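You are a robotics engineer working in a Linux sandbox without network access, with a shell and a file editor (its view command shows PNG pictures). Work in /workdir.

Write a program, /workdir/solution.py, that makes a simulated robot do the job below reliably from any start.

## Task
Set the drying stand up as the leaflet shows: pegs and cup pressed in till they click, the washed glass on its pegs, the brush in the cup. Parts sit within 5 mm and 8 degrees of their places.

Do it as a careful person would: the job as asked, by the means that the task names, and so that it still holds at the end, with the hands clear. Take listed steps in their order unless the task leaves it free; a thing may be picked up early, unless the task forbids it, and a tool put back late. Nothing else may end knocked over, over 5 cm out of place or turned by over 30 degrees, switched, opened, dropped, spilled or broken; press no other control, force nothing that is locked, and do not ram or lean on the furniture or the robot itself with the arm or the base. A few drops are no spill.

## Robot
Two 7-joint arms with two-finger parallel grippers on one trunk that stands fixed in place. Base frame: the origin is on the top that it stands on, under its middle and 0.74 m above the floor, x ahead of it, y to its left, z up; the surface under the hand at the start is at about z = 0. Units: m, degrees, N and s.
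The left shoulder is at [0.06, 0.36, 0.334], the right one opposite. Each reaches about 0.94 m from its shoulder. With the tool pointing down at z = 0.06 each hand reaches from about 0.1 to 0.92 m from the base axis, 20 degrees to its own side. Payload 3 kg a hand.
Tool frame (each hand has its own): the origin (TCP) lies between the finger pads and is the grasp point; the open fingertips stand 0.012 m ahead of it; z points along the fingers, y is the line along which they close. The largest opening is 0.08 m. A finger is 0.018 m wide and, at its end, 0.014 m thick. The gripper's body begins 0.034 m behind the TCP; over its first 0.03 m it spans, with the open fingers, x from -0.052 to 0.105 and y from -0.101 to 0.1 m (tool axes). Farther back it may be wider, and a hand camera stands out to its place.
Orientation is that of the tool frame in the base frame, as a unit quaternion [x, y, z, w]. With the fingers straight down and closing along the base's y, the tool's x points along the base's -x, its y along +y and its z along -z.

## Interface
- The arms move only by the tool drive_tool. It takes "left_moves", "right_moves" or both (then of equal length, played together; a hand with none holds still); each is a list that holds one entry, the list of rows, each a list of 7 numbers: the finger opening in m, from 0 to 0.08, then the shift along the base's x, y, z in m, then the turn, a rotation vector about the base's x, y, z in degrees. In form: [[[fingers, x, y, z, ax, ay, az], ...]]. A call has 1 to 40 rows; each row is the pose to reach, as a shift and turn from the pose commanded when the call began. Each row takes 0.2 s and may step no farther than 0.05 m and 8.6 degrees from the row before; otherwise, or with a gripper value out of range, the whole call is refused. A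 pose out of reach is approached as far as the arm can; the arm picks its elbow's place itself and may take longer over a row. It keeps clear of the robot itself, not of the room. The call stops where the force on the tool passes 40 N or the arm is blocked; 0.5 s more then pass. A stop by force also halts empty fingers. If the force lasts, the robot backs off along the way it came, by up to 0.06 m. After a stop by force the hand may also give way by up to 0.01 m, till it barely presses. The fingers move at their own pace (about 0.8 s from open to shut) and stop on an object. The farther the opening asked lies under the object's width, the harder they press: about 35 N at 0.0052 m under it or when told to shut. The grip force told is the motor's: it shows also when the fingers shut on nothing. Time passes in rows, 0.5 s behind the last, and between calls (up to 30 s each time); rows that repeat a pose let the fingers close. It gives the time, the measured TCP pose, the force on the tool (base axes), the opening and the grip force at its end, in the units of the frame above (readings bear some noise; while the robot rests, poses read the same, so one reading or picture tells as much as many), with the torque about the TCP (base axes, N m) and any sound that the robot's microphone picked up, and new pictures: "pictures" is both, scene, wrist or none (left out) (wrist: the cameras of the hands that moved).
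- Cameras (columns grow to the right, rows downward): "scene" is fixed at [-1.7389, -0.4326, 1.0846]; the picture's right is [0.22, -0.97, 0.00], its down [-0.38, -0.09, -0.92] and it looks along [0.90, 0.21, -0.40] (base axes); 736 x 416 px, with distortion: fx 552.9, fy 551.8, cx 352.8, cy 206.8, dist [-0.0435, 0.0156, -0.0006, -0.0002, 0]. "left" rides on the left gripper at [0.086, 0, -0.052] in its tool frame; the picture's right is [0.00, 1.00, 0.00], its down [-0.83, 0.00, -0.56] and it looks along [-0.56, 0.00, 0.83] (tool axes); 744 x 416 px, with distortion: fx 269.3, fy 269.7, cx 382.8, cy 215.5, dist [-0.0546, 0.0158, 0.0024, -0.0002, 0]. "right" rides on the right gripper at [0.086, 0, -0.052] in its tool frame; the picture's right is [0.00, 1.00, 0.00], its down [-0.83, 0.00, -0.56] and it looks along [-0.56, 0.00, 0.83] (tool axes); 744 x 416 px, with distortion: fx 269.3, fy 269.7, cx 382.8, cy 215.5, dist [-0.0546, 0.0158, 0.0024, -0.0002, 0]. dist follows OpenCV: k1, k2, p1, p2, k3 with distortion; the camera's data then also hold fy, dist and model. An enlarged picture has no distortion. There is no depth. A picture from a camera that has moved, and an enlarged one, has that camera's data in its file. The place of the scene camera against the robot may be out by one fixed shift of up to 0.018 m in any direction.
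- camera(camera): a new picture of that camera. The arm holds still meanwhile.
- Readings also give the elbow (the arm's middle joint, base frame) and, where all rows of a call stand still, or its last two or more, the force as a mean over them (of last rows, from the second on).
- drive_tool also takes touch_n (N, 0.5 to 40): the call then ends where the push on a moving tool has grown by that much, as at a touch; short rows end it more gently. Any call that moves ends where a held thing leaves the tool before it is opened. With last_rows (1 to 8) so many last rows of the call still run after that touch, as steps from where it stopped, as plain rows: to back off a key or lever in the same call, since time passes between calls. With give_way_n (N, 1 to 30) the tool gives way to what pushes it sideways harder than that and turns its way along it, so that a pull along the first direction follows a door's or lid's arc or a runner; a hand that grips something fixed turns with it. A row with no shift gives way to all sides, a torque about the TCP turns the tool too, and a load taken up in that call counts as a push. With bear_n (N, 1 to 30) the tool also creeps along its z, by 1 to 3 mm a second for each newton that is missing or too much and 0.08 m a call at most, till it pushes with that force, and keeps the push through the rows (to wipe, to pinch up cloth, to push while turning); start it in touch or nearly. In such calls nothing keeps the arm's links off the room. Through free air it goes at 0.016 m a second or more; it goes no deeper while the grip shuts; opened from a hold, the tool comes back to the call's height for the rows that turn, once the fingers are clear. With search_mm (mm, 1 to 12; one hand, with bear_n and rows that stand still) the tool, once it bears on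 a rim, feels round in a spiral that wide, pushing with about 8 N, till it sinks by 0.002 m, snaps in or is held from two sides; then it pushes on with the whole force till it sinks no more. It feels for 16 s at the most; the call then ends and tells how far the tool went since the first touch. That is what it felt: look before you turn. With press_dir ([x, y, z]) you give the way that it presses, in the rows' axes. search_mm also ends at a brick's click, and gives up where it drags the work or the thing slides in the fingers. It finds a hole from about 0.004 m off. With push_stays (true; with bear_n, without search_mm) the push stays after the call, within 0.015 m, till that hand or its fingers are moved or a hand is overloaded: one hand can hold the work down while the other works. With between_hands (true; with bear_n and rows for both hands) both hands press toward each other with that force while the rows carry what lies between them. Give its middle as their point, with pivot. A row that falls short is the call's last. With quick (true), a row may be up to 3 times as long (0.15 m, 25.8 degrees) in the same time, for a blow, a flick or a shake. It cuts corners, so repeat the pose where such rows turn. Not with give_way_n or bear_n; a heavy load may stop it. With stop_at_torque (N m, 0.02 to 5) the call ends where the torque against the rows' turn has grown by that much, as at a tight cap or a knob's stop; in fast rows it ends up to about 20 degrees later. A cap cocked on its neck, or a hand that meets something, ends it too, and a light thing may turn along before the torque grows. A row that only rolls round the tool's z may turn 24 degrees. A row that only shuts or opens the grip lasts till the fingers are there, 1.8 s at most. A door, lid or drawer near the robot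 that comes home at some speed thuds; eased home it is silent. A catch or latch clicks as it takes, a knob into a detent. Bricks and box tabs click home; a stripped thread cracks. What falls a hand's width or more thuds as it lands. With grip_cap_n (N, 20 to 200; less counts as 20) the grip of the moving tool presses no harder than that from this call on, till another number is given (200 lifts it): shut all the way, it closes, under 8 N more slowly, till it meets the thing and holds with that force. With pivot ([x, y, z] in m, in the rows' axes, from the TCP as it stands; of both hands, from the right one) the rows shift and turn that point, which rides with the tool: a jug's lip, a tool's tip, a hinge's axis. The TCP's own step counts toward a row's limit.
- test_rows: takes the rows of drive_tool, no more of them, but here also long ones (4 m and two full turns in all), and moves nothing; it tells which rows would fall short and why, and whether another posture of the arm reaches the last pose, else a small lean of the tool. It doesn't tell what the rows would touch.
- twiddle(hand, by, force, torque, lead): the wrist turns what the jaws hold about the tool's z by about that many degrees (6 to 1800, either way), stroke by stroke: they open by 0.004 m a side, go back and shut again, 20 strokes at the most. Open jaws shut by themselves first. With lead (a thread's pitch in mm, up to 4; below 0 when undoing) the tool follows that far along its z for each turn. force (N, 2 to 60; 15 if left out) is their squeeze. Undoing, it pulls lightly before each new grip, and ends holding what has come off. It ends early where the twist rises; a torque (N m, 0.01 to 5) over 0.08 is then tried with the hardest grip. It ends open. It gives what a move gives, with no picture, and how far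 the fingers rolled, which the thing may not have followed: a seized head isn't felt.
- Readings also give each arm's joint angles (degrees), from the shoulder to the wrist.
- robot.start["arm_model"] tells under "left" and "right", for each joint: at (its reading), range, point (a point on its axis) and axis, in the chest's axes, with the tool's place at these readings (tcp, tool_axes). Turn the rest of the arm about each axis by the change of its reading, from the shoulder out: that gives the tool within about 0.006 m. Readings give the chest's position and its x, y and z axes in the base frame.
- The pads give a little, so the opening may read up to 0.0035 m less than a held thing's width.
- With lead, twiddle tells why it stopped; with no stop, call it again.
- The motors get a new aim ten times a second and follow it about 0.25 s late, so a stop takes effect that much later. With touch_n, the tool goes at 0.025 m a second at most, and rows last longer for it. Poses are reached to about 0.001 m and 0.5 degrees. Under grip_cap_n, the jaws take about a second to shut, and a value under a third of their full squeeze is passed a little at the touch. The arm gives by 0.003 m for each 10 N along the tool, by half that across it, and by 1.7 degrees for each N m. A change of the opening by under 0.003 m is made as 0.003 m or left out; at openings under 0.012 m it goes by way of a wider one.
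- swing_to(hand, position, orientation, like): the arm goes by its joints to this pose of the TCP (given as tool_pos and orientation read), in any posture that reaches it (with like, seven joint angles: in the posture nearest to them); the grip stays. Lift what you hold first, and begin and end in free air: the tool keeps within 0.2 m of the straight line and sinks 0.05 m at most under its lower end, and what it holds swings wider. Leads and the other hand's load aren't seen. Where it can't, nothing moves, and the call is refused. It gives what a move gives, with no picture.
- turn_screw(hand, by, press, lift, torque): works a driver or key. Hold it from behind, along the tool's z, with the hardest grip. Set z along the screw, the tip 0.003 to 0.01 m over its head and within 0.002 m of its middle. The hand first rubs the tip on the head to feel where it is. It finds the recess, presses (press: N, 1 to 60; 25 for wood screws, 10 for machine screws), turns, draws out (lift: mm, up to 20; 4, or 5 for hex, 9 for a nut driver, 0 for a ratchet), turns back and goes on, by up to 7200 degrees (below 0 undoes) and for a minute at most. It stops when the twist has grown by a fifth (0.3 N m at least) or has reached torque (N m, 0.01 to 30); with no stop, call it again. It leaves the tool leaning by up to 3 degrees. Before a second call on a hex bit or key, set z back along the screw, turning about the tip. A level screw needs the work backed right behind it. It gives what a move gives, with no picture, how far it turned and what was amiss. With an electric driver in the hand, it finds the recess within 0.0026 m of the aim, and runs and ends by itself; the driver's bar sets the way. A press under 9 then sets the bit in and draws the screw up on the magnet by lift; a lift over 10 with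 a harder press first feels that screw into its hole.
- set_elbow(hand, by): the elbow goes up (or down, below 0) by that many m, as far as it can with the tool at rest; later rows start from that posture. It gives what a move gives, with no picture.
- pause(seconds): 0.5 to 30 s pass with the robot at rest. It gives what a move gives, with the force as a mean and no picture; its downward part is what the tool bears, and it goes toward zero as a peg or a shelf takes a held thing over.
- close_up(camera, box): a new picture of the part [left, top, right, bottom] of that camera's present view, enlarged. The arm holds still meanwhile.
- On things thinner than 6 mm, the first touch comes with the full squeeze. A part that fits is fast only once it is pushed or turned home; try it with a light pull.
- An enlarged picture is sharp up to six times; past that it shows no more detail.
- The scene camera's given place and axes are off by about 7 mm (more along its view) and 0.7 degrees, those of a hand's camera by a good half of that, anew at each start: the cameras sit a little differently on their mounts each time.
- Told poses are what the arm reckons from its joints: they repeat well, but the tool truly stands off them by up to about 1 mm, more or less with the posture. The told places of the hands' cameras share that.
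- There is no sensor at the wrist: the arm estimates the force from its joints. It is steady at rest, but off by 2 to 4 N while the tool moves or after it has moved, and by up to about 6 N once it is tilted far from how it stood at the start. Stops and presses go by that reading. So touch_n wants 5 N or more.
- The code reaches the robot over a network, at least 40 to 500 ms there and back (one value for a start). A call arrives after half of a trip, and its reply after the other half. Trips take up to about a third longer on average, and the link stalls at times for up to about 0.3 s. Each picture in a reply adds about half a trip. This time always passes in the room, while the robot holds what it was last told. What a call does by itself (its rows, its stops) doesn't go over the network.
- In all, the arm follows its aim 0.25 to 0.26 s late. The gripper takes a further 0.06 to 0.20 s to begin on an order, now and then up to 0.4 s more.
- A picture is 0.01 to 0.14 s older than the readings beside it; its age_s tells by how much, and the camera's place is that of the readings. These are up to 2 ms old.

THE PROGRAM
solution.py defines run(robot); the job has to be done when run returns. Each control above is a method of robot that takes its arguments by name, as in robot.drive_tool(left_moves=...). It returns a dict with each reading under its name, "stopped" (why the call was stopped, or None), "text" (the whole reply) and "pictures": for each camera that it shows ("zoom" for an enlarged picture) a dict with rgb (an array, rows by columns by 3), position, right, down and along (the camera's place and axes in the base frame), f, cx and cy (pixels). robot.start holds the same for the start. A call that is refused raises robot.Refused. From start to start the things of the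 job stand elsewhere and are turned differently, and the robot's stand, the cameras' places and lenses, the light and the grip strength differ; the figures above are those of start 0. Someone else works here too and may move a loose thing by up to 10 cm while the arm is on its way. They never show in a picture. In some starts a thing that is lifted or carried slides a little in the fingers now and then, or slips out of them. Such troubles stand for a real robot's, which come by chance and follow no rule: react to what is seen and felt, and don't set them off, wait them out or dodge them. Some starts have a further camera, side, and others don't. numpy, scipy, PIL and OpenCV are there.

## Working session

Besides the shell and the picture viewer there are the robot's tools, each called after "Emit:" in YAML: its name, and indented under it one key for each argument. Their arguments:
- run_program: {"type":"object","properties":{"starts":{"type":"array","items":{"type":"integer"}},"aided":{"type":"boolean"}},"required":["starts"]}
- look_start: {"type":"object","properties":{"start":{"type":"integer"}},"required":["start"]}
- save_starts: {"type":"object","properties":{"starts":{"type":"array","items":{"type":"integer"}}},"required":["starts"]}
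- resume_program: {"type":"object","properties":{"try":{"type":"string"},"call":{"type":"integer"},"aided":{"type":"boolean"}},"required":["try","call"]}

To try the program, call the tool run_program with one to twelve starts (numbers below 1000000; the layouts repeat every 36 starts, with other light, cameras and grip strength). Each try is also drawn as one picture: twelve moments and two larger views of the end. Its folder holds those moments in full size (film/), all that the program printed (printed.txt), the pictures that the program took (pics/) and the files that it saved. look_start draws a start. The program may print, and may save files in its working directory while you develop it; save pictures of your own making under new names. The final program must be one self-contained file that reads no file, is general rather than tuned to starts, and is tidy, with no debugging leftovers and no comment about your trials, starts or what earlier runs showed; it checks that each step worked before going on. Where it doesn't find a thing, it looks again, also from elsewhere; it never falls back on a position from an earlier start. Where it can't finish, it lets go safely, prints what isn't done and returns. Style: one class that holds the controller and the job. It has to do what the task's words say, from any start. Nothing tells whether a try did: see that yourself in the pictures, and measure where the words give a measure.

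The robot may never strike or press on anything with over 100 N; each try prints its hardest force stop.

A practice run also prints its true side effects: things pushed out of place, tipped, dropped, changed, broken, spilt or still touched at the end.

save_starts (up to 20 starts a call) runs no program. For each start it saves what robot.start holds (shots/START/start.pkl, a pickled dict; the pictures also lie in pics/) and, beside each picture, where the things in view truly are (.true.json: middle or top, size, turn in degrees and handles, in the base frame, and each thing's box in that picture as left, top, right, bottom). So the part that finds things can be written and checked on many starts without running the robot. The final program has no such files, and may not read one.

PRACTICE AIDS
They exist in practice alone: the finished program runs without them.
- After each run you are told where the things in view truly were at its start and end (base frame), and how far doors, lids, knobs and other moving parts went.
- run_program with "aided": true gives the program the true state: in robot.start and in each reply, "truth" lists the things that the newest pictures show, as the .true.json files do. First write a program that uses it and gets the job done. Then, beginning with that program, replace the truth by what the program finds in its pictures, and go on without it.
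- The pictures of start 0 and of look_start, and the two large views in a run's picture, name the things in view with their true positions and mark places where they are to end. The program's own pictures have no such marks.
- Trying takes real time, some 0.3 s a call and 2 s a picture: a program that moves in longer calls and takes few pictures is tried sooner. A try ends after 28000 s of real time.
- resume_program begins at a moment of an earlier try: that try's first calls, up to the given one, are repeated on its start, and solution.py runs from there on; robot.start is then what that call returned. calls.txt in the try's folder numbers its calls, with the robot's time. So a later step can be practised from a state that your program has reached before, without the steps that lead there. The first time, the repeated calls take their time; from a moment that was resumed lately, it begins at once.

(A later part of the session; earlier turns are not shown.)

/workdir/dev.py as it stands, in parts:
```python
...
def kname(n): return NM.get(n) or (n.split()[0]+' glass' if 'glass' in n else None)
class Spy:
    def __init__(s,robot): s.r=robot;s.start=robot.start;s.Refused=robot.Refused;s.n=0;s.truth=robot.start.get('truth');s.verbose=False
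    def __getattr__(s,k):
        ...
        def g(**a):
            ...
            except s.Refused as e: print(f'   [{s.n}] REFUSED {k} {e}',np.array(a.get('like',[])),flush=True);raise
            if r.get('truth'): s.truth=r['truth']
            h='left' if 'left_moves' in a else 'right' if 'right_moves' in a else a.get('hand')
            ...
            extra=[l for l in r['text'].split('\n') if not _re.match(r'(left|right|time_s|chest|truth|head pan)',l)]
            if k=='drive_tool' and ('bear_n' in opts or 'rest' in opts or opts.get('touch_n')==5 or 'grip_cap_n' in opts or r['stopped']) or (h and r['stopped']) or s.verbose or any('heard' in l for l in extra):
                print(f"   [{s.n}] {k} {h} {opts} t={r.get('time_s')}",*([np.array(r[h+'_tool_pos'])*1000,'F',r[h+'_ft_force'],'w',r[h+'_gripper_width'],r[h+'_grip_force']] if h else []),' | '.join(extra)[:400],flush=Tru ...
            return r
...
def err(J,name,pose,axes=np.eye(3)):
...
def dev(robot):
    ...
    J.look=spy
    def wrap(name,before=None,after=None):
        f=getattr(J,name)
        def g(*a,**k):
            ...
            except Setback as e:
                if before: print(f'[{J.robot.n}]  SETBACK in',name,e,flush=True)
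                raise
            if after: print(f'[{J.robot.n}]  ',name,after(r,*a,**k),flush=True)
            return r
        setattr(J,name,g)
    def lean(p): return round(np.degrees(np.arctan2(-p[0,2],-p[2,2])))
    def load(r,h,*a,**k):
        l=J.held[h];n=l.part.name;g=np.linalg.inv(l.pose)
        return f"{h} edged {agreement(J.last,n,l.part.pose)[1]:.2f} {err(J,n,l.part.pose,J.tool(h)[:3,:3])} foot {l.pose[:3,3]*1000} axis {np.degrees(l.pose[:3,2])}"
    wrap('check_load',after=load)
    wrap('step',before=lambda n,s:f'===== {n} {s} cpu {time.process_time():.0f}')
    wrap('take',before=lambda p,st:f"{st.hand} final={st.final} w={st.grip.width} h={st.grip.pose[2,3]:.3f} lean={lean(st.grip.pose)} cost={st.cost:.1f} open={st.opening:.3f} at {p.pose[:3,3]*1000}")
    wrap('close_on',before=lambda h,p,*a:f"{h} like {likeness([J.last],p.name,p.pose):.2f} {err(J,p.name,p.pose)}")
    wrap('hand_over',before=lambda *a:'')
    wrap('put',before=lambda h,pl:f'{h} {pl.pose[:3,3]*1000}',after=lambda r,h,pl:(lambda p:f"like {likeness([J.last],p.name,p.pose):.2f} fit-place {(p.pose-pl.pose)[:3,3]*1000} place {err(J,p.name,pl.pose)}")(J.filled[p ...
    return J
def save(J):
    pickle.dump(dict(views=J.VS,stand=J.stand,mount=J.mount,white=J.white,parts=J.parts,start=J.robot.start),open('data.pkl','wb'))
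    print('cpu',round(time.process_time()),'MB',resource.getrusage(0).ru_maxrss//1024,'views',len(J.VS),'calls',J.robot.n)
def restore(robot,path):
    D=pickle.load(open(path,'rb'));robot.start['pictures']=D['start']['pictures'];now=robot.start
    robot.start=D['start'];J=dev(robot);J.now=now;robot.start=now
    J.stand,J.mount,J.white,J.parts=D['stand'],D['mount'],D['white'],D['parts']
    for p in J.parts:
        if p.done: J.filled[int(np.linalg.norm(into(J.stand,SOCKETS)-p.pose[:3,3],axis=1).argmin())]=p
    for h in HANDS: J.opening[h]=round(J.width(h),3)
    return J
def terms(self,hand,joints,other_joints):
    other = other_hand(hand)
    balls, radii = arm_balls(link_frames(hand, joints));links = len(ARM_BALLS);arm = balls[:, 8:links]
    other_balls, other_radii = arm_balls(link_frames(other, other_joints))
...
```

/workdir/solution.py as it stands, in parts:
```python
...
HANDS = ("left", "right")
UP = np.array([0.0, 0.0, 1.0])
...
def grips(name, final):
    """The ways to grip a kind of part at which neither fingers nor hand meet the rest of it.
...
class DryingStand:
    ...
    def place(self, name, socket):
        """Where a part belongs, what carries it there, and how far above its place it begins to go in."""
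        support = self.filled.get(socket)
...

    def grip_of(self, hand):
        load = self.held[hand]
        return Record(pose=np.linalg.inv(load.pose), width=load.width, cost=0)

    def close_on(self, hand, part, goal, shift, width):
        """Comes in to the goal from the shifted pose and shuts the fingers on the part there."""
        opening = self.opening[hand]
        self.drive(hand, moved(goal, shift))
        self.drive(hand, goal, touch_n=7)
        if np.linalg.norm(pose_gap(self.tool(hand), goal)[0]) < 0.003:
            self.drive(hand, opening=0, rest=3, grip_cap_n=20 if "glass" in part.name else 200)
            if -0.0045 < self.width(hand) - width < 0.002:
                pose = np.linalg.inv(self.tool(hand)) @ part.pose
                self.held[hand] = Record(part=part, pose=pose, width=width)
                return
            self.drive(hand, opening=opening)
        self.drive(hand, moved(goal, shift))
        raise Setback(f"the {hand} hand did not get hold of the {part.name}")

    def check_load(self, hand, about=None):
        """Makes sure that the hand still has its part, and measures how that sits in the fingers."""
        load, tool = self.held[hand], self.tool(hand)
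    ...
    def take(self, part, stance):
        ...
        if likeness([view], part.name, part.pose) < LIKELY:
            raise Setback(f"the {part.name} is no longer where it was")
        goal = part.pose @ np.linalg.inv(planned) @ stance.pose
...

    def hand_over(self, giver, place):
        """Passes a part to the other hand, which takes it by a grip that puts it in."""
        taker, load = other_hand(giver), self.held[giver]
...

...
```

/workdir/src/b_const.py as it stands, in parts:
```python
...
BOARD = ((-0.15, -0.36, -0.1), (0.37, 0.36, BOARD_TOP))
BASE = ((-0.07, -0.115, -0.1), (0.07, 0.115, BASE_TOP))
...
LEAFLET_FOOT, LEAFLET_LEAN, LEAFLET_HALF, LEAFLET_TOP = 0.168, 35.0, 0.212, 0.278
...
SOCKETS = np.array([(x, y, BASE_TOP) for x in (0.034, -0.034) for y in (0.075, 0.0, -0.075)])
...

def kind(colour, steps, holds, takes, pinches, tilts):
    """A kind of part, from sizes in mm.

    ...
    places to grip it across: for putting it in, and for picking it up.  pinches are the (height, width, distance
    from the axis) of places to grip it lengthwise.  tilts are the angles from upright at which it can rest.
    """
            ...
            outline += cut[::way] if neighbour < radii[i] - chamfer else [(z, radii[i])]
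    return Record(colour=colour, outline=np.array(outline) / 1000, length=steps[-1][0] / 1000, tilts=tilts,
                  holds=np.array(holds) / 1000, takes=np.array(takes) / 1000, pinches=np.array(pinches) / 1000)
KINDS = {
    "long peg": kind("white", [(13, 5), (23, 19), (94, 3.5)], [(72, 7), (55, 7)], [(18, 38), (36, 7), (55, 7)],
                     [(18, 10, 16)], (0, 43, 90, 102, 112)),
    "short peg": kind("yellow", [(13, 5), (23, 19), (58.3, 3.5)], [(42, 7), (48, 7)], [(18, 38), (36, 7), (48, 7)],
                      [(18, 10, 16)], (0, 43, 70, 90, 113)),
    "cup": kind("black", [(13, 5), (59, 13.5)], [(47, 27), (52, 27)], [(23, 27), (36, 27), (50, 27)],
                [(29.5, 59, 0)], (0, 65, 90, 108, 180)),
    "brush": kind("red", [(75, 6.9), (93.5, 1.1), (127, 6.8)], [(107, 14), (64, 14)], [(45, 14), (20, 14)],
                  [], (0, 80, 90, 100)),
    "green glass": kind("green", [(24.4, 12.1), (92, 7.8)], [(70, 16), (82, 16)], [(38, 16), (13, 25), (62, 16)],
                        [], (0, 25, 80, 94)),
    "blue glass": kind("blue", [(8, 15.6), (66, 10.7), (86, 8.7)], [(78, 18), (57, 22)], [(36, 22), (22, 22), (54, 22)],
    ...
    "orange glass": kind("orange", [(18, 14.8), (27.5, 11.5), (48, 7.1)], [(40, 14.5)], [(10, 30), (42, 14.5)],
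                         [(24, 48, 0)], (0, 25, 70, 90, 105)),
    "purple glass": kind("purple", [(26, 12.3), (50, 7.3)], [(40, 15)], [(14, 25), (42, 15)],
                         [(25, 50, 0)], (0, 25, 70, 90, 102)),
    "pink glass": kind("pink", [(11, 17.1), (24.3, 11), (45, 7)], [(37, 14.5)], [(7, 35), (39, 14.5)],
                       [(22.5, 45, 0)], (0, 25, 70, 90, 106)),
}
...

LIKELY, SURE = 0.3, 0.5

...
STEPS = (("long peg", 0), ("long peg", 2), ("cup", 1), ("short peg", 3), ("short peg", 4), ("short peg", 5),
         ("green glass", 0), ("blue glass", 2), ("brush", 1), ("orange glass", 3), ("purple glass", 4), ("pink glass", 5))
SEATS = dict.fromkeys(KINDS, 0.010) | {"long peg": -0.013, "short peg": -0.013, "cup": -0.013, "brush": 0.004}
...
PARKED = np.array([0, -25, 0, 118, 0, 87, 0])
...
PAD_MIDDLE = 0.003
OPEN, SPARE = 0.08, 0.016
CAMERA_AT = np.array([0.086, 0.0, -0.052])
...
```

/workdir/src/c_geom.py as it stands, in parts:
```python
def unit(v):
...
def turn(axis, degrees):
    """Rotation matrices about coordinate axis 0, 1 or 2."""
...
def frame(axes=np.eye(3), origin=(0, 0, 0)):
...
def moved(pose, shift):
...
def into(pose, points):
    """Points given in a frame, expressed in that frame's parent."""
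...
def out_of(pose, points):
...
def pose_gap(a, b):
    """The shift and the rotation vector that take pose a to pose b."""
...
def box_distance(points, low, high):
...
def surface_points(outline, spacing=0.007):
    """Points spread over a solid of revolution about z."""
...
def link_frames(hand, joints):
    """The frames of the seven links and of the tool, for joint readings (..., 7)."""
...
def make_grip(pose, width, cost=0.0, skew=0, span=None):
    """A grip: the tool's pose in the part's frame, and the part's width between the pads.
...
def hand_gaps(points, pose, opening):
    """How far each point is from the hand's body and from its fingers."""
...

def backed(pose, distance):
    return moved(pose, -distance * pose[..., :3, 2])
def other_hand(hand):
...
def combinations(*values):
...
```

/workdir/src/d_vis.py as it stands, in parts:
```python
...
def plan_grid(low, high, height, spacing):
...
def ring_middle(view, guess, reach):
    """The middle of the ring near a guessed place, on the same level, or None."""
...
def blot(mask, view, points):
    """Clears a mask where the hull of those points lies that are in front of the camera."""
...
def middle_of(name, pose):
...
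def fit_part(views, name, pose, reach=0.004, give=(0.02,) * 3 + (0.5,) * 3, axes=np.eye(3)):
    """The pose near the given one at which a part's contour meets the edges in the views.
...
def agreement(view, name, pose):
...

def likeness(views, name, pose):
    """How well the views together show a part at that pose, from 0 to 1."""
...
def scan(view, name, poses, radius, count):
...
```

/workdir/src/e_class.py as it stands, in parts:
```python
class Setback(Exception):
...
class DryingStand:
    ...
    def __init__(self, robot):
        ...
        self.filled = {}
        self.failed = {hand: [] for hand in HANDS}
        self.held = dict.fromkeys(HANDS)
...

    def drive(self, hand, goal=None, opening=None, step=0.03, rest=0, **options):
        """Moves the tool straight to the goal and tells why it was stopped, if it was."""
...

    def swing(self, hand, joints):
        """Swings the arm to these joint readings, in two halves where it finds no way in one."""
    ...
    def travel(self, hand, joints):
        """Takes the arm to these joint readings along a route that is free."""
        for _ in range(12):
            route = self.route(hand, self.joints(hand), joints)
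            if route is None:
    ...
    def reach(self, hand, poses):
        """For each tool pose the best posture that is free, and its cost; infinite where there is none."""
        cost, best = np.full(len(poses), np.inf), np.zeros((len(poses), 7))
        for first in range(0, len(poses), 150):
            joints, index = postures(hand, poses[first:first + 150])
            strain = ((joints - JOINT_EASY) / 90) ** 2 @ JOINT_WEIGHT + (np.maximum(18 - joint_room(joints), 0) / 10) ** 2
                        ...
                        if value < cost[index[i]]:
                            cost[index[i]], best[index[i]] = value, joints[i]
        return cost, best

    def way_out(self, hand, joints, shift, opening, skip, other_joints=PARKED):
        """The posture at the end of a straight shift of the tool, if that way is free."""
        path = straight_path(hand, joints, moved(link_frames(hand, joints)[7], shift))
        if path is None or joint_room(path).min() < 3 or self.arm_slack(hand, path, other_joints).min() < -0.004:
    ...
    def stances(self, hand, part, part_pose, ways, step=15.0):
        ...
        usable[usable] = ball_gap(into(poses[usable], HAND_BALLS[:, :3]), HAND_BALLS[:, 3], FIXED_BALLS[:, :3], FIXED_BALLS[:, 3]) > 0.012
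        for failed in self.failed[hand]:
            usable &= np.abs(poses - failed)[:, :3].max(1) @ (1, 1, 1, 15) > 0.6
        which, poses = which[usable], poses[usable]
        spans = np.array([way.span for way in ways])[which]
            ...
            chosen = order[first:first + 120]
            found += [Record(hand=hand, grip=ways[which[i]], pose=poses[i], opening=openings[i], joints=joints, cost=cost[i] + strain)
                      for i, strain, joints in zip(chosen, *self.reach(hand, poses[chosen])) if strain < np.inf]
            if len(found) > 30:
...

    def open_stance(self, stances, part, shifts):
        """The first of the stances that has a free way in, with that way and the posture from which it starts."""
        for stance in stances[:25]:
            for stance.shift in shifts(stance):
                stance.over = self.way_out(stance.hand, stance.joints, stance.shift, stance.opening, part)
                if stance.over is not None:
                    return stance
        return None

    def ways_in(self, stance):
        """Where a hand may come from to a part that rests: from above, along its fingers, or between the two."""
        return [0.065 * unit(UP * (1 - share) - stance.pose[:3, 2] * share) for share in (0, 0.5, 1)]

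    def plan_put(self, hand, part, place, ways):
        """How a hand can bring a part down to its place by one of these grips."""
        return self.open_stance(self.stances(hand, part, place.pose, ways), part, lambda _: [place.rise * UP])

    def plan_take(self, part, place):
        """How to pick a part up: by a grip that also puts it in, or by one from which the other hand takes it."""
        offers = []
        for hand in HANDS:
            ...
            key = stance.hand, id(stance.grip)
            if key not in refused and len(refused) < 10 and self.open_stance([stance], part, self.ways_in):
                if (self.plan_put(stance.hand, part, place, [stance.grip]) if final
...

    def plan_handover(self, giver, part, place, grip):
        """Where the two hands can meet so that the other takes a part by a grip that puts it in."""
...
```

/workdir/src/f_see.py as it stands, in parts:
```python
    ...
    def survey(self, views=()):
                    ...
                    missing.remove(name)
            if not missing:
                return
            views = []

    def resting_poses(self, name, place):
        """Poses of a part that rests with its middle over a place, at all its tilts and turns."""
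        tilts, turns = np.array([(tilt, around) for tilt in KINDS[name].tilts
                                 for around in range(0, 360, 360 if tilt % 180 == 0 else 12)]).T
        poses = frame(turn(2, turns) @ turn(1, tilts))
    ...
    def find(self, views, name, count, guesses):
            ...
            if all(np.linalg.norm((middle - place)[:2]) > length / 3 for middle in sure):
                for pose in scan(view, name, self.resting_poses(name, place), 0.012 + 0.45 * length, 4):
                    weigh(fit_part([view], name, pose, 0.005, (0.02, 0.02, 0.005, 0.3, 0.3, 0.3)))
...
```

```bash
cd /workdir; python3 - <<'E'
s=open('src/e_class.py').read()
a=s.index('    def open_stance(');b=s.index('    def plan_take')
s=s[:a]+'''    def open_stance(self, stances, part, shifts):
        """The first of the stances that has a free way in, with that way and the posture from which it starts."""
        things = cKDTree(self.clutter(part))
        for stance in stances[:25]:
            points = into(stance.part_pose, surface_points(KINDS[part.name].outline, 0.005))
            for stance.shift in shifts(stance):
                steps = np.linspace(0, 1, 14)[:, None, None] * stance.shift
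                gaps = np.minimum(self.room_distance(points + steps), things.query(points + steps)[0]).min(-1)
                passing = np.min(hand_gaps((points - steps).reshape(-1, 3), stance.pose, stance.opening))
                if passing > 0.001 and gaps.min() > min(gaps[0], 0.004) - 0.001:
                    stance.over = self.way_out(stance.hand, stance.joints, stance.shift, stance.opening, part)
                    if stance.over is not None:
                        return stance
        return None

    def plan_put(self, hand, part, place, ways):
        """How a hand can bring a part down to its place by one of these grips."""
        return self.open_stance(self.stances(hand, part, place.pose, ways), part, lambda _: [place.rise * UP])

'''+s[b:]
s=s.replace("self.ways_in","ways_in")
s=s.replace('''        for failed in self.failed[hand]:
            usable &= np.abs(poses - failed)[:, :3].max(1) @ (1, 1, 1, 15) > 0.6
''','')
s=s.replace("self.failed = {hand: [] for hand in HANDS}","self.tried = []\n        self.surveyed = False")
s=s.replace('''Record(hand=hand, grip=ways[which[i]], pose=poses[i], opening=openings[i], joints=joints, cost=cost[i] + strain)
''','''Record(hand=hand, grip=ways[which[i]], part_pose=part_pose, pose=poses[i], opening=openings[i],
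                             joints=joints, cost=cost[i] + strain)
''')
s=s.replace('''                            cost[index[i]], best[index[i]] = value, joints[i]
        return cost, best
''','''                            cost[index[i]], best[index[i]] = value, joints[i]
        for _, pose in (entry for entry in self.tried if entry[0] == hand):
            alike = np.sum(poses[:, :3, :3] * pose[:3, :3], (1, 2)) > 2.88
            cost += 2.0 * (alike & (np.linalg.norm(poses[:, :3, 3] - pose[:3, 3], axis=1) < 0.08))
        return cost, best
''').replace('''For each tool pose the best posture that is free, and its cost; infinite where there is none."""''','''For each tool pose the best posture that is free, and its cost; infinite where there is none.

        Poses like those already tried in this step cost more, so that a new try goes another way.
        """''')
s=s.replace('''        """Takes the arm to these joint readings along a route that is free."""
''','''        """Takes the arm to these joint readings along a route that is free."""
        self.tried.append((hand, link_frames(hand, joints)[7]))
''')
s=s.replace('''    def plan_handover(''','''    def plan_rest(self, hand, place):
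        """Where a hand can put its part down; if a place is given, so that the part can be taken for it from there."""
        part, shape = self.held[hand].part, KINDS[self.held[hand].part.name]
        local = plan_grid((-0.11, -0.45), (0.11, 0.45), 0, 0.015).reshape(-1, 3)
        spots = into(self.stand, local)
        edge = np.abs(box_distance(local[:, :2], *np.array(BOARD)[:, :2]))
        room = np.min([cKDTree(self.clutter()[:, :2]).query(spots[:, :2])[0], box_distance(local, *BASE), edge + 0.015,
                       LEAFLET_FOOT - local[:, 0] - 0.03, spots[:, 0] - 0.2], 0)
        offers = []
        for _ in range(4):
            spot = spots[room.argmax()]
            room[np.linalg.norm(spots - spot, axis=1) < 0.07] = -1
            for pose in self.resting_poses(part.name, spot, shape.flat, 45):
                if cKDTree(self.clutter()).query(into(pose, surface_points(shape.outline)))[0].min() > 0.01:
                    offers += self.stances(hand, part, pose, [self.grip_of(hand)])[:1]
        offers = (stance for stance in sorted(offers, key=lambda stance: stance.cost) if self.open_stance([stance], part, ways_in))
        offers = list(islice(offers, 8))
        for stance in offers if place else ():
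            if self.plan_take(Record(name=part.name, pose=stance.part_pose), place):
                return stance
        return offers[0] if offers else None

    def plan_handover(''')
a=s.index('    def drive(');b=s.index('    def swing(')
s=s[:a]+'''    def grip_of(self, hand):
        return make_grip(np.linalg.inv(self.held[hand].pose), self.held[hand].width)

    def drive(self, hand, goal=None, opening=None, step=0.03, rest=0, **options):
        """Moves the tool straight toward the goal; it has to get there unless it is told to feel for something."""
        shift, spin = pose_gap(self.tool(hand), goal) if goal is not None else (np.zeros(3), np.zeros(3))
        if opening is not None:
            self.opening[hand] = float(np.clip(opening, 0, OPEN))
        count = min(int(max(np.linalg.norm(shift) / step, np.linalg.norm(spin) / 7)) + 1, 40 - rest)
        shares = list(np.arange(1, count + 1) / count) + [1.0] * rest
        rows = [[self.opening[hand], *(np.r_[shift, spin] * share).tolist()] for share in shares]
        self.now = self.robot.drive_tool(**{hand + "_moves": [rows]}, **options)
        if self.held[hand] and self.width(hand) < EMPTY:
            raise Setback(f"the {self.held[hand].part.name} has left the {hand} hand")
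        if goal is not None and "touch_n" not in options and self.distance_to(hand, goal) > 0.005:
            raise Setback(f"the {hand} hand fell short: {self.now['stopped']}")

    def distance_to(self, hand, pose):
        return np.linalg.norm(pose[:3, 3] - self.tool(hand)[:3, 3])

'''+s[b:]
open('src/e_class.py','w').write(s)

s=open('src/c_geom.py').read()
s=s.replace('''def backed(''','''def ways_in(stance):
    """Where a hand may come from to a part that rests: from above or aslant in the plane of its pads, far or near."""
    across = stance.pose[:3, 1]
    up = unit(UP - across * across[2])
    return [length * unit(up + slant * np.cross(up, across)) for length in (0.065, 0.04) for slant in (0, 0.35, -0.35, 0.8, -0.8)]


def backed(''')
open('src/c_geom.py','w').write(s)

s=open('src/b_const.py').read()
s=s.replace("def kind(colour, steps, holds, takes, pinches, tilts):","def kind(colour, steps, holds, takes, pinches, flat, propped):")
s=s.replace("tilts are the angles from upright at which it can rest.","It rests at the angles flat from upright on a flat top,\n    and at the angles propped on an edge or in a holder.")
s=s.replace("tilts=tilts,","flat=flat, tilts=flat + propped,")
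for o,n in (("(0, 43, 90, 102, 112)","(102,), (0, 43, 90, 112)"),("(0, 43, 70, 90, 113)","(90,), (0, 43, 70, 113)"),("(0, 65, 90, 108, 180)","(90,), (0, 65, 108, 180)"),("(0, 80, 90, 100)","(90,), (0, 80, 100)"),("(0, 25, 80, 94)","(0, 94), (25, 80)"),("(0, 25, 70, 90, 105)","(0, 90), (25, 70, 105)"),("(0, 25, 70, 90, 102)","(0, 90), (25, 70, 102)"),("(0, 25, 70, 90, 106)","(0, 106), (25, 70, 90)")):
    assert o in s;s=s.replace(o,n)
s=s.replace("OPEN, SPARE = 0.08, 0.016","OPEN, SPARE, EMPTY = 0.08, 0.016, 0.002").replace("LIKELY, SURE = 0.3, 0.5","LIKELY, SURE, EDGED = 0.3, 0.45, 0.55")
open('src/b_const.py','w').write(s)

s=open('src/f_see.py').read()
s=s.replace('''def resting_poses(self, name, place):
        """Poses of a part that rests with its middle over a place, at all its tilts and turns."""
        tilts, turns = np.array([(tilt, around) for tilt in KINDS[name].tilts
                                 for around in range(0, 360, 360 if tilt % 180 == 0 else 12)]).T''','''def resting_poses(self, name, place, tilts, step):
        """Poses of a part that rests with its middle over a place, at these tilts and all turns."""
        tilts, turns = np.array([(tilt, around) for tilt in tilts for around in range(0, 360, step if tilt % 180 else 360)]).T''')
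s=s.replace("self.resting_poses(name, place), 0.012","self.resting_poses(name, place, KINDS[name].tilts, 12), 0.012")
s=s.replace('''            if not missing:
                return
            views = []
''','''            if not missing:
                break
            views = []
        self.surveyed = True
''')
open('src/f_see.py','w').write(s)
s=open('src/d_vis.py').read()
s=s.replace('''def likeness(''','''def shows(view, name, pose):
    """Whether a near view has edges along most of a part's contour; glass takes on the colour of what is behind it."""
    return agreement(view, name, pose)[1] > EDGED


def points_of(name, pose):
    return into(pose, surface_points(KINDS[name].outline, 0.01))


def apart(name, a, b):
    """How far the ends of a part at one pose are from its ends at another, at the most."""
    ends = np.outer((0, KINDS[name].length), UP)
    return np.linalg.norm(into(a, ends) - into(b, ends), axis=1).max()


def likeness(''')
open('src/d_vis.py','w').write(s)
E
cat > src/g_job.py <<'E'

    def check_load(self, hand, about=()):
        """Measures how the held part sits in the fingers; a part that has slid calls for a new plan."""
        load, tool = self.held[hand], self.tool(hand)
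        name, expected = load.part.name, tool @ load.pose
        view = self.look(hand, np.vstack([points_of(name, expected), *about]))
        loose = (0.005, 0.002, 0.005, 0.03, 0.2, 0.03)
        pose = fit_part([view], name, expected, 0.004, loose, tool[:3, :3])
        if apart(name, pose, expected) < 0.003 and shows(view, name, pose):
            pose = fit_part([view], name, expected, 0.003, (0.001,) * 3 + (0.015,) * 3)
        else:
            view = self.look(hand)
            lean, along = combinations(np.arange(-90, 91, 3.0), np.arange(-0.024, 0.025, 0.004))
            pads = frame(origin=PAD_MIDDLE * UP)
            slid = tool @ pads @ frame(turn(1, lean)) @ np.linalg.inv(pads) @ load.pose @ frame(origin=along[:, None] * UP)
            poses = [pose] + [fit_part([view], name, guess, 0.004, loose, tool[:3, :3]) for guess in scan(view, name, slid, 0.004, 6)]
            pose = max(poses, key=lambda pose: np.prod(agreement(view, name, pose) ** (0.3, 1, 0)))
            if not shows(view, name, pose):
                raise Setback(f"the {name} is not seen in the {hand} hand")
        load.pose, load.part.pose = np.linalg.inv(tool) @ pose, pose
        if apart(name, pose, expected) > 0.004:
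            raise Setback(f"the {name} has slid in the {hand} hand")
        blot(view.free, view, points_of(name, pose))
        return view

    def sight(self, view, name, place):
        """The pose at which a part is home, as a view shows its socket or the part that is to carry it."""
        support = place.support
        if support:
            pose = fit_part([view], support.name, support.pose, 0.004, (0.0015, 0.0015, 0.0004, 0.03, 0.03, 0.03))
            return pose @ frame(origin=(SEATS[name] - SEATS[support.name]) * UP)
        rings = into(self.stand, SOCKETS)
        for socket in np.argsort(np.linalg.norm(rings - rings[place.socket], axis=1)):
            middle = None if socket in self.filled else ring_middle(view, rings[socket], 0.005)
            if middle is not None:
                return moved(place.pose, middle - rings[socket])
        return place.pose

    # ----- Handling -----

    def close_on(self, hand, part, goal, shift, grip):
        """Comes in to the goal from the shifted pose and shuts the fingers on the part there."""
        opening = self.opening[hand]
        self.drive(hand, moved(goal, shift))
        self.drive(hand, goal, touch_n=7)
        if self.distance_to(hand, goal) < 0.003:
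            self.drive(hand, opening=0, rest=3, grip_cap_n=20 if "glass" in part.name else 200)
            if -0.0045 < self.width(hand) - grip.width < 0.002:
                short = out_of(self.tool(hand), goal[None, :3, 3])[0] * (1, 0, 1)
                self.held[hand] = Record(part=part, pose=moved(np.linalg.inv(grip.pose), short), width=grip.width)
                return
            self.drive(hand, opening=opening)
        self.surveyed = False
        self.drive(hand, moved(goal, shift))
        raise Setback(f"the {hand} hand did not get hold of the {part.name}")

    def let_go(self, hand, opening, shift):
        """Opens the fingers and takes the hand away."""
        load, self.held[hand] = self.held[hand], None
        load.part.pose = self.tool(hand) @ load.pose
        self.drive(hand, opening=opening)
        self.drive(hand, moved(self.tool(hand), shift), step=0.015)

    def take(self, part, stance):
        """Picks a part up from where it rests, once a look from near by has shown that it is still there."""
        hand = stance.hand
        self.drive(hand, opening=stance.opening)
        self.go(hand, stance.over)
        view = self.look(hand)
        pose = fit_part([view], part.name, part.pose, 0.004, (0.003, 0.003, 0.001, 0.05, 0.05, 0.1))
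        if not shows(view, part.name, pose):
            self.surveyed = False
            raise Setback(f"the {part.name} is no longer where it was")
        goal, planned, part.pose = pose @ np.linalg.inv(part.pose) @ stance.pose, part.pose, pose
        if apart(part.name, pose, planned) > 0.006:
            raise Setback(f"the {part.name} lies otherwise than it seemed")
        self.close_on(hand, part, goal, stance.shift, stance.grip)
        self.drive(hand, moved(goal, stance.shift), step=0.012)

    def hand_over(self, giver, meeting):
        """Passes a part to the other hand, which takes it by a grip that puts it in."""
        taker, load = other_hand(giver), self.held[giver]
        part = load.part
        self.go(giver, meeting.give)
        self.check_load(giver)
        self.drive(taker, opening=meeting.grip.width + SPARE)
        self.travel(taker, meeting.over)
        view = self.look(taker, points_of(part.name, part.pose))
        pose = fit_part([view], part.name, part.pose, 0.004, (0.002,) * 3 + (0.03,) * 3)
        if self.width(giver) < EMPTY or apart(part.name, pose, part.pose) > 0.005:
            raise Setback(f"the {part.name} has moved in the {giver} hand")
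        self.close_on(taker, part, pose @ meeting.grip.pose, 0.06 * pose[:3, 2], meeting.grip)
        self.let_go(giver, load.width + SPARE, -0.09 * self.tool(giver)[:3, 2])

    def aim(self, hand, home, height):
        """The tool pose that has the held part in line with its home, that far above it."""
        pose = self.tool(hand) @ self.held[hand].pose
        spin = Rotation.align_vectors([home[:3, 2]], [pose[:3, 2]])[0].as_matrix()
        return frame(spin @ pose[:3, :3], home[:3, 3] + height * home[:3, 2]) @ np.linalg.inv(self.held[hand].pose)

    def is_home(self, hand, home):
        return (self.tool(hand) @ self.held[hand].pose)[2, 3] < home[2, 3] + 0.004

    def press_in(self, hand, home):
        """Presses the held part into its socket and tells whether it is fast: it clicked, or it holds a light pull."""
        self.drive(hand, rest=3, bear_n=30, search_mm=4, press_dir=(-UP).tolist())
        if "snap" in self.now["text"] or "click" in self.now["text"].partition("heard")[2]:
            return True
        self.drive(hand, moved(self.tool(hand), 0.012 * UP), touch_n=7)
        return self.is_home(hand, home)

    def slip_on(self, hand, home):
        """Lowers the held part onto its peg or into the cup, feeling round if it catches, and tells whether it is down."""
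        self.drive(hand, self.aim(hand, home, -0.004), touch_n=5)
        if not self.is_home(hand, home):
            self.drive(hand, rest=3, bear_n=8, search_mm=4, press_dir=(-home[:3, 2]).tolist())
        return self.is_home(hand, home)

    def put(self, stance, place):
        """Brings the held part over its place, puts it in, lets go and looks whether it sits there."""
        hand, part = stance.hand, self.held[stance.hand].part
        self.go(hand, stance.over)
        about = points_of(place.support.name, place.support.pose) if place.support else into(self.stand, SOCKETS[[place.socket]])
        home = self.sight(self.check_load(hand, about), part.name, place)
        try:
            self.drive(hand, self.aim(hand, home, place.entry + 0.005), touch_n=7)
            self.check_load(hand)
            self.drive(hand, self.aim(hand, home, place.entry + 0.003), touch_n=7)
            if not (self.slip_on if place.support else self.press_in)(hand, home):
                raise Setback(f"the {part.name} does not go in")
        except Setback:
            self.drive(hand, moved(self.tool(hand), (stance.pose[2, 3] + place.rise - self.tool(hand)[2, 3]) * UP), touch_n=20)
            raise
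        self.let_go(hand, stance.opening, stance.shift)
        if not self.sits(part, home, self.look(hand, points_of(part.name, home))):
            self.surveyed = False
            raise Setback(f"the {part.name} does not sit in its place")
        part.done, self.filled[place.socket] = True, part

    def sits(self, part, home, view):
        """Whether a view shows the part at its home."""
        part.pose = fit_part([view], part.name, home, 0.004, (0.002, 0.002, 0.0005, 0.04, 0.04, 0.04))
        return shows(view, part.name, part.pose) and apart(part.name, part.pose, home) < 0.005

    def set_down(self, hand, place=None):
        """Puts the held part down on a free spot."""
        stance = self.plan_rest(hand, place)
        if stance is None:
            raise Setback(f"there is no spot for the {self.held[hand].part.name}")
        self.go(hand, stance.over)
        self.check_load(hand)
        self.drive(hand, self.aim(hand, stance.part_pose, 0) if False else moved(self.aim(hand, stance.part_pose, 0), -0.004 * UP), touch_n=5)
        self.let_go(hand, stance.opening, stance.shift)

    # ----- The job -----

    def place(self, name, socket):
        """Where a part belongs, what carries it there, and how far above its place it begins to go in."""
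        support = self.filled.get(socket)
        entry = (SEATS[support.name] + KINDS[support.name].length if support else 0) - SEATS[name]
        return Record(pose=self.stand @ frame(origin=SOCKETS[socket] + SEATS[name] * UP), socket=socket,
                      support=support, entry=entry, rise=entry + (0.033 if support else 0.047))

    def fetch(self, name, place):
        """Picks up the loose part of that kind that is easiest to get to its place, or at least to move."""
        if not self.surveyed:
            self.survey()
        loose = [part for part in self.parts if part.name == name and not part.done and part.pose is not None]
        offers = ([(stance, part) for part in loose if (stance := self.plan_take(part, place))]
                  or [(stance, part) for part in loose if (stance := self.plan_lift(part))])
        if not offers:
            self.surveyed = False
            raise Setback(f"the {name} is out of reach" if loose else f"the {name} was not found")
        stance, part = min(offers, key=lambda offer: offer[0].cost)
        self.take(part, stance)

    def advance(self, name, place):
        """Does what comes next in getting a part to its place."""
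        hand = next((hand for hand in HANDS if self.held[hand]), None)
        if hand is None:
            return self.fetch(name, place)
        part, grip = self.held[hand].part, self.grip_of(hand)
        if stance := self.plan_put(hand, part, place, [grip]):
            return self.put(stance, place)
        if meeting := self.plan_handover(hand, part, place, grip):
            return self.hand_over(hand, meeting)
        return self.set_down(hand, place)

    def regroup(self):
        """After a setback, finds out whether the hands still have what they held."""
        self.now = self.robot.pause(seconds=1.0)
        for hand, load in self.held.items():
            if load and self.width(hand) < EMPTY:
                self.held[hand], self.surveyed = None, False

    def step(self, name, socket):
        """Gets a part of that kind to its place, trying anew after each setback."""
        place, trouble = self.place(name, socket), Setback(f"the {name} did not get to its place")
        self.tried = []
        for _ in range(ROUNDS):
            try:
                self.advance(name, place)
            except Setback as setback:
                trouble = setback
                self.regroup()
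            if self.filled.get(socket) is not place.support:
                return
        raise trouble

    def get_ready(self):
        for hand in HANDS:
            self.drive(hand, opening=0.014)
        self.travel("right", PARKED)
        self.survey(self.calibrate(self.find_stand()))

    def clear_hands(self):
        """Puts down what is still held and parks both arms."""
        for hand in HANDS:
            if self.held[hand]:
                self.set_down(hand)
        for hand in sorted(HANDS, key=lambda hand: self.tool(hand)[2, 3]):
            self.travel(hand, PARKED)

    def work(self):
        left = list(STEPS)
        try:
            self.get_ready()
            while left:
                self.step(*left[0])
                left.pop(0)
        except Setback as setback:
            print(f"Stopped, as {setback}. Not in place: {', '.join(name for name, _ in left)}.")
        self.clear_hands()
E
sed -i 's/self.aim(hand, stance.part_pose, 0) if False else //' src/g_job.py
sed -i 's/^LIKELY, SURE, EDGED = .*/&\nROUNDS = 14/' src/b_const.py
python3 - <<'E'
s=open('/workdir/dev.py').read()
a=s.index("    def lean(p)");b=s.index("def save(J)")
s=s[:a]+'''    def lean(p): return round(np.degrees(np.arctan2(-p[0,2],-p[2,2])))
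    def ed(n,p): return f"e{agreement(J.last,n,p)[1]:.2f}"
    def load(r,h,*a,**k):
        l=J.held[h];n=l.part.name;J.develop(J.last)
        out=f"{h} {ed(n,l.part.pose)} {err(J,n,l.part.pose,J.tool(h)[:3,:3])} foot {l.pose[:3,3]*1000} axis {np.degrees(l.pose[:3,2])}"
        blot(J.last.free,J.last,points_of(n,l.part.pose));return out
    def desc(st): return f"{st.hand} {'P' if abs(st.grip.pose[2,1])>0.9 else ''} final={getattr(st,'final','LIFT')} w={st.grip.width} h={st.grip.pose[2,3]:.3f} lean={lean(st.grip.pose)} skew={st.grip.skew} cost={st.cost:.1f} open={st.opening:.3f} shift={st.shift*1000}"
    wrap('check_load',after=load)
    wrap('step',before=lambda n,s:f'===== {n} {s} cpu {time.process_time():.0f} real {time.time()-T0:.0f}')
    wrap('advance',err=True)
    wrap('take',before=lambda p,st:f"{desc(st)} at {p.pose[:3,3]*1000}")
    wrap('close_on',before=lambda h,p,*a:f"{h} {ed(p.name,p.pose)} {err(J,p.name,p.pose)}")
    wrap('hand_over',before=lambda *a:'')
    wrap('set_down',before=lambda *a:'')
    wrap('survey',before=lambda *a:'',after=lambda *a:' '.join(f"{p.name[:3]}:{err(J,p.name,p.pose)[4:]};" for p in J.parts if not p.done and (p.pose is None or bad(J,p))))
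    wrap('find',after=lambda r,v,n,c,g:f"{n} {[round(float(s),2) for s,_ in r]}" if len(r)<c or any(s<0.55 for s,_ in r) else None)
    wrap('sight',after=lambda r,v,n,pl:f"{(r-pl.pose)[:3,3]*1000} axis {np.degrees(r[:2,2])}")
    wrap('put',before=lambda st,pl:f'{st.hand} cost {st.cost:.1f}')
    wrap('sits',after=lambda r,p,home,v:f"{r} {ed(p.name,p.pose)} apart {apart(p.name,p.pose,home)*1000:.1f} {err(J,p.name,p.pose)}")
    return J
def bad(J,p):
    ts=[t for t in J.robot.seen if kname(t['name'])==p.name]
    return ts and min(np.linalg.norm(middle_of(p.name,p.pose)-t['centre']) for t in ts)>0.004
T0=time.time()
'''+s[b:]
s=s.replace("def wrap(name,before=None,after=None):","def wrap(name,before=None,after=None,err=False):").replace("if before: print(f'[{J.robot.n}]  SETBACK in',name,e,flush=True)","if err: print(f'[{J.robot.n}]  SETBACK',e,flush=True)")
s=s.replace("if after: print(f'[{J.robot.n}]  ',name,after(r,*a,**k),flush=True)","if after and (x:=after(r,*a,**k)) is not None: print(f'[{J.robot.n}]  ',name,x,flush=True)")
s=s.replace("if r.get('truth'): s.truth=r['truth']","s.T[k]=s.T.get(k,0)+time.time()-t\n            if r.get('truth'): s.truth=r['truth'];s.seen=s.seen[-200:]+r['truth']").replace("s.verbose=False","s.verbose=False;s.seen=[];s.T={}").replace("            s.n+=1\n","            s.n+=1;t=time.time()\n")
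s=s.replace("'calls',J.robot.n)","'calls',J.robot.n,{k:round(v) for k,v in J.robot.T.items()})")
s=s.replace("or opts.get('touch_n')==5 or 'grip_cap_n' in opts or r['stopped'])","or r['stopped'])").replace("' | '.join(extra)[:400]","_re.sub(r'; the commanded.*|stopped in row \\d+ \\(\\w+ hand\\): |the force on the tool changed by as much as was asked','',' | '.join(extra))[:300]")
s=s.replace("f\"   [{s.n}] {k} {h} {opts} t={r.get('time_s')}\"","f\"   [{s.n}] {k[:5]} {h} {list(opts.values())[:2]}\"")
open('/workdir/dev.py','w').write(s)
E
cat > ex7.py <<'E'
def run(robot):
    J=dev(robot)
    try: J.work()
    finally:
        save(J);print('\n'*1500,'done',sum(p.done for p in J.parts))
E
cat src/[a-h]_*.py dev.py ex7.py > solution.py; python3 -c "import solution"; OPENBLAS_NUM_THREADS=1 python3 t_plan.py 0:cup 26:sho 3:blu,bru 11:sho
```

```text
0 8 cup@[0.123 0.241 0.013] LIFT l w27 h50 l90 s0 o16:9.9;
26 10 
3 3 blu rD w22 h58 l60 s0 o8:9.7;
11 4 sho l w38 h22 l-60 s0 o4:15.1;
```

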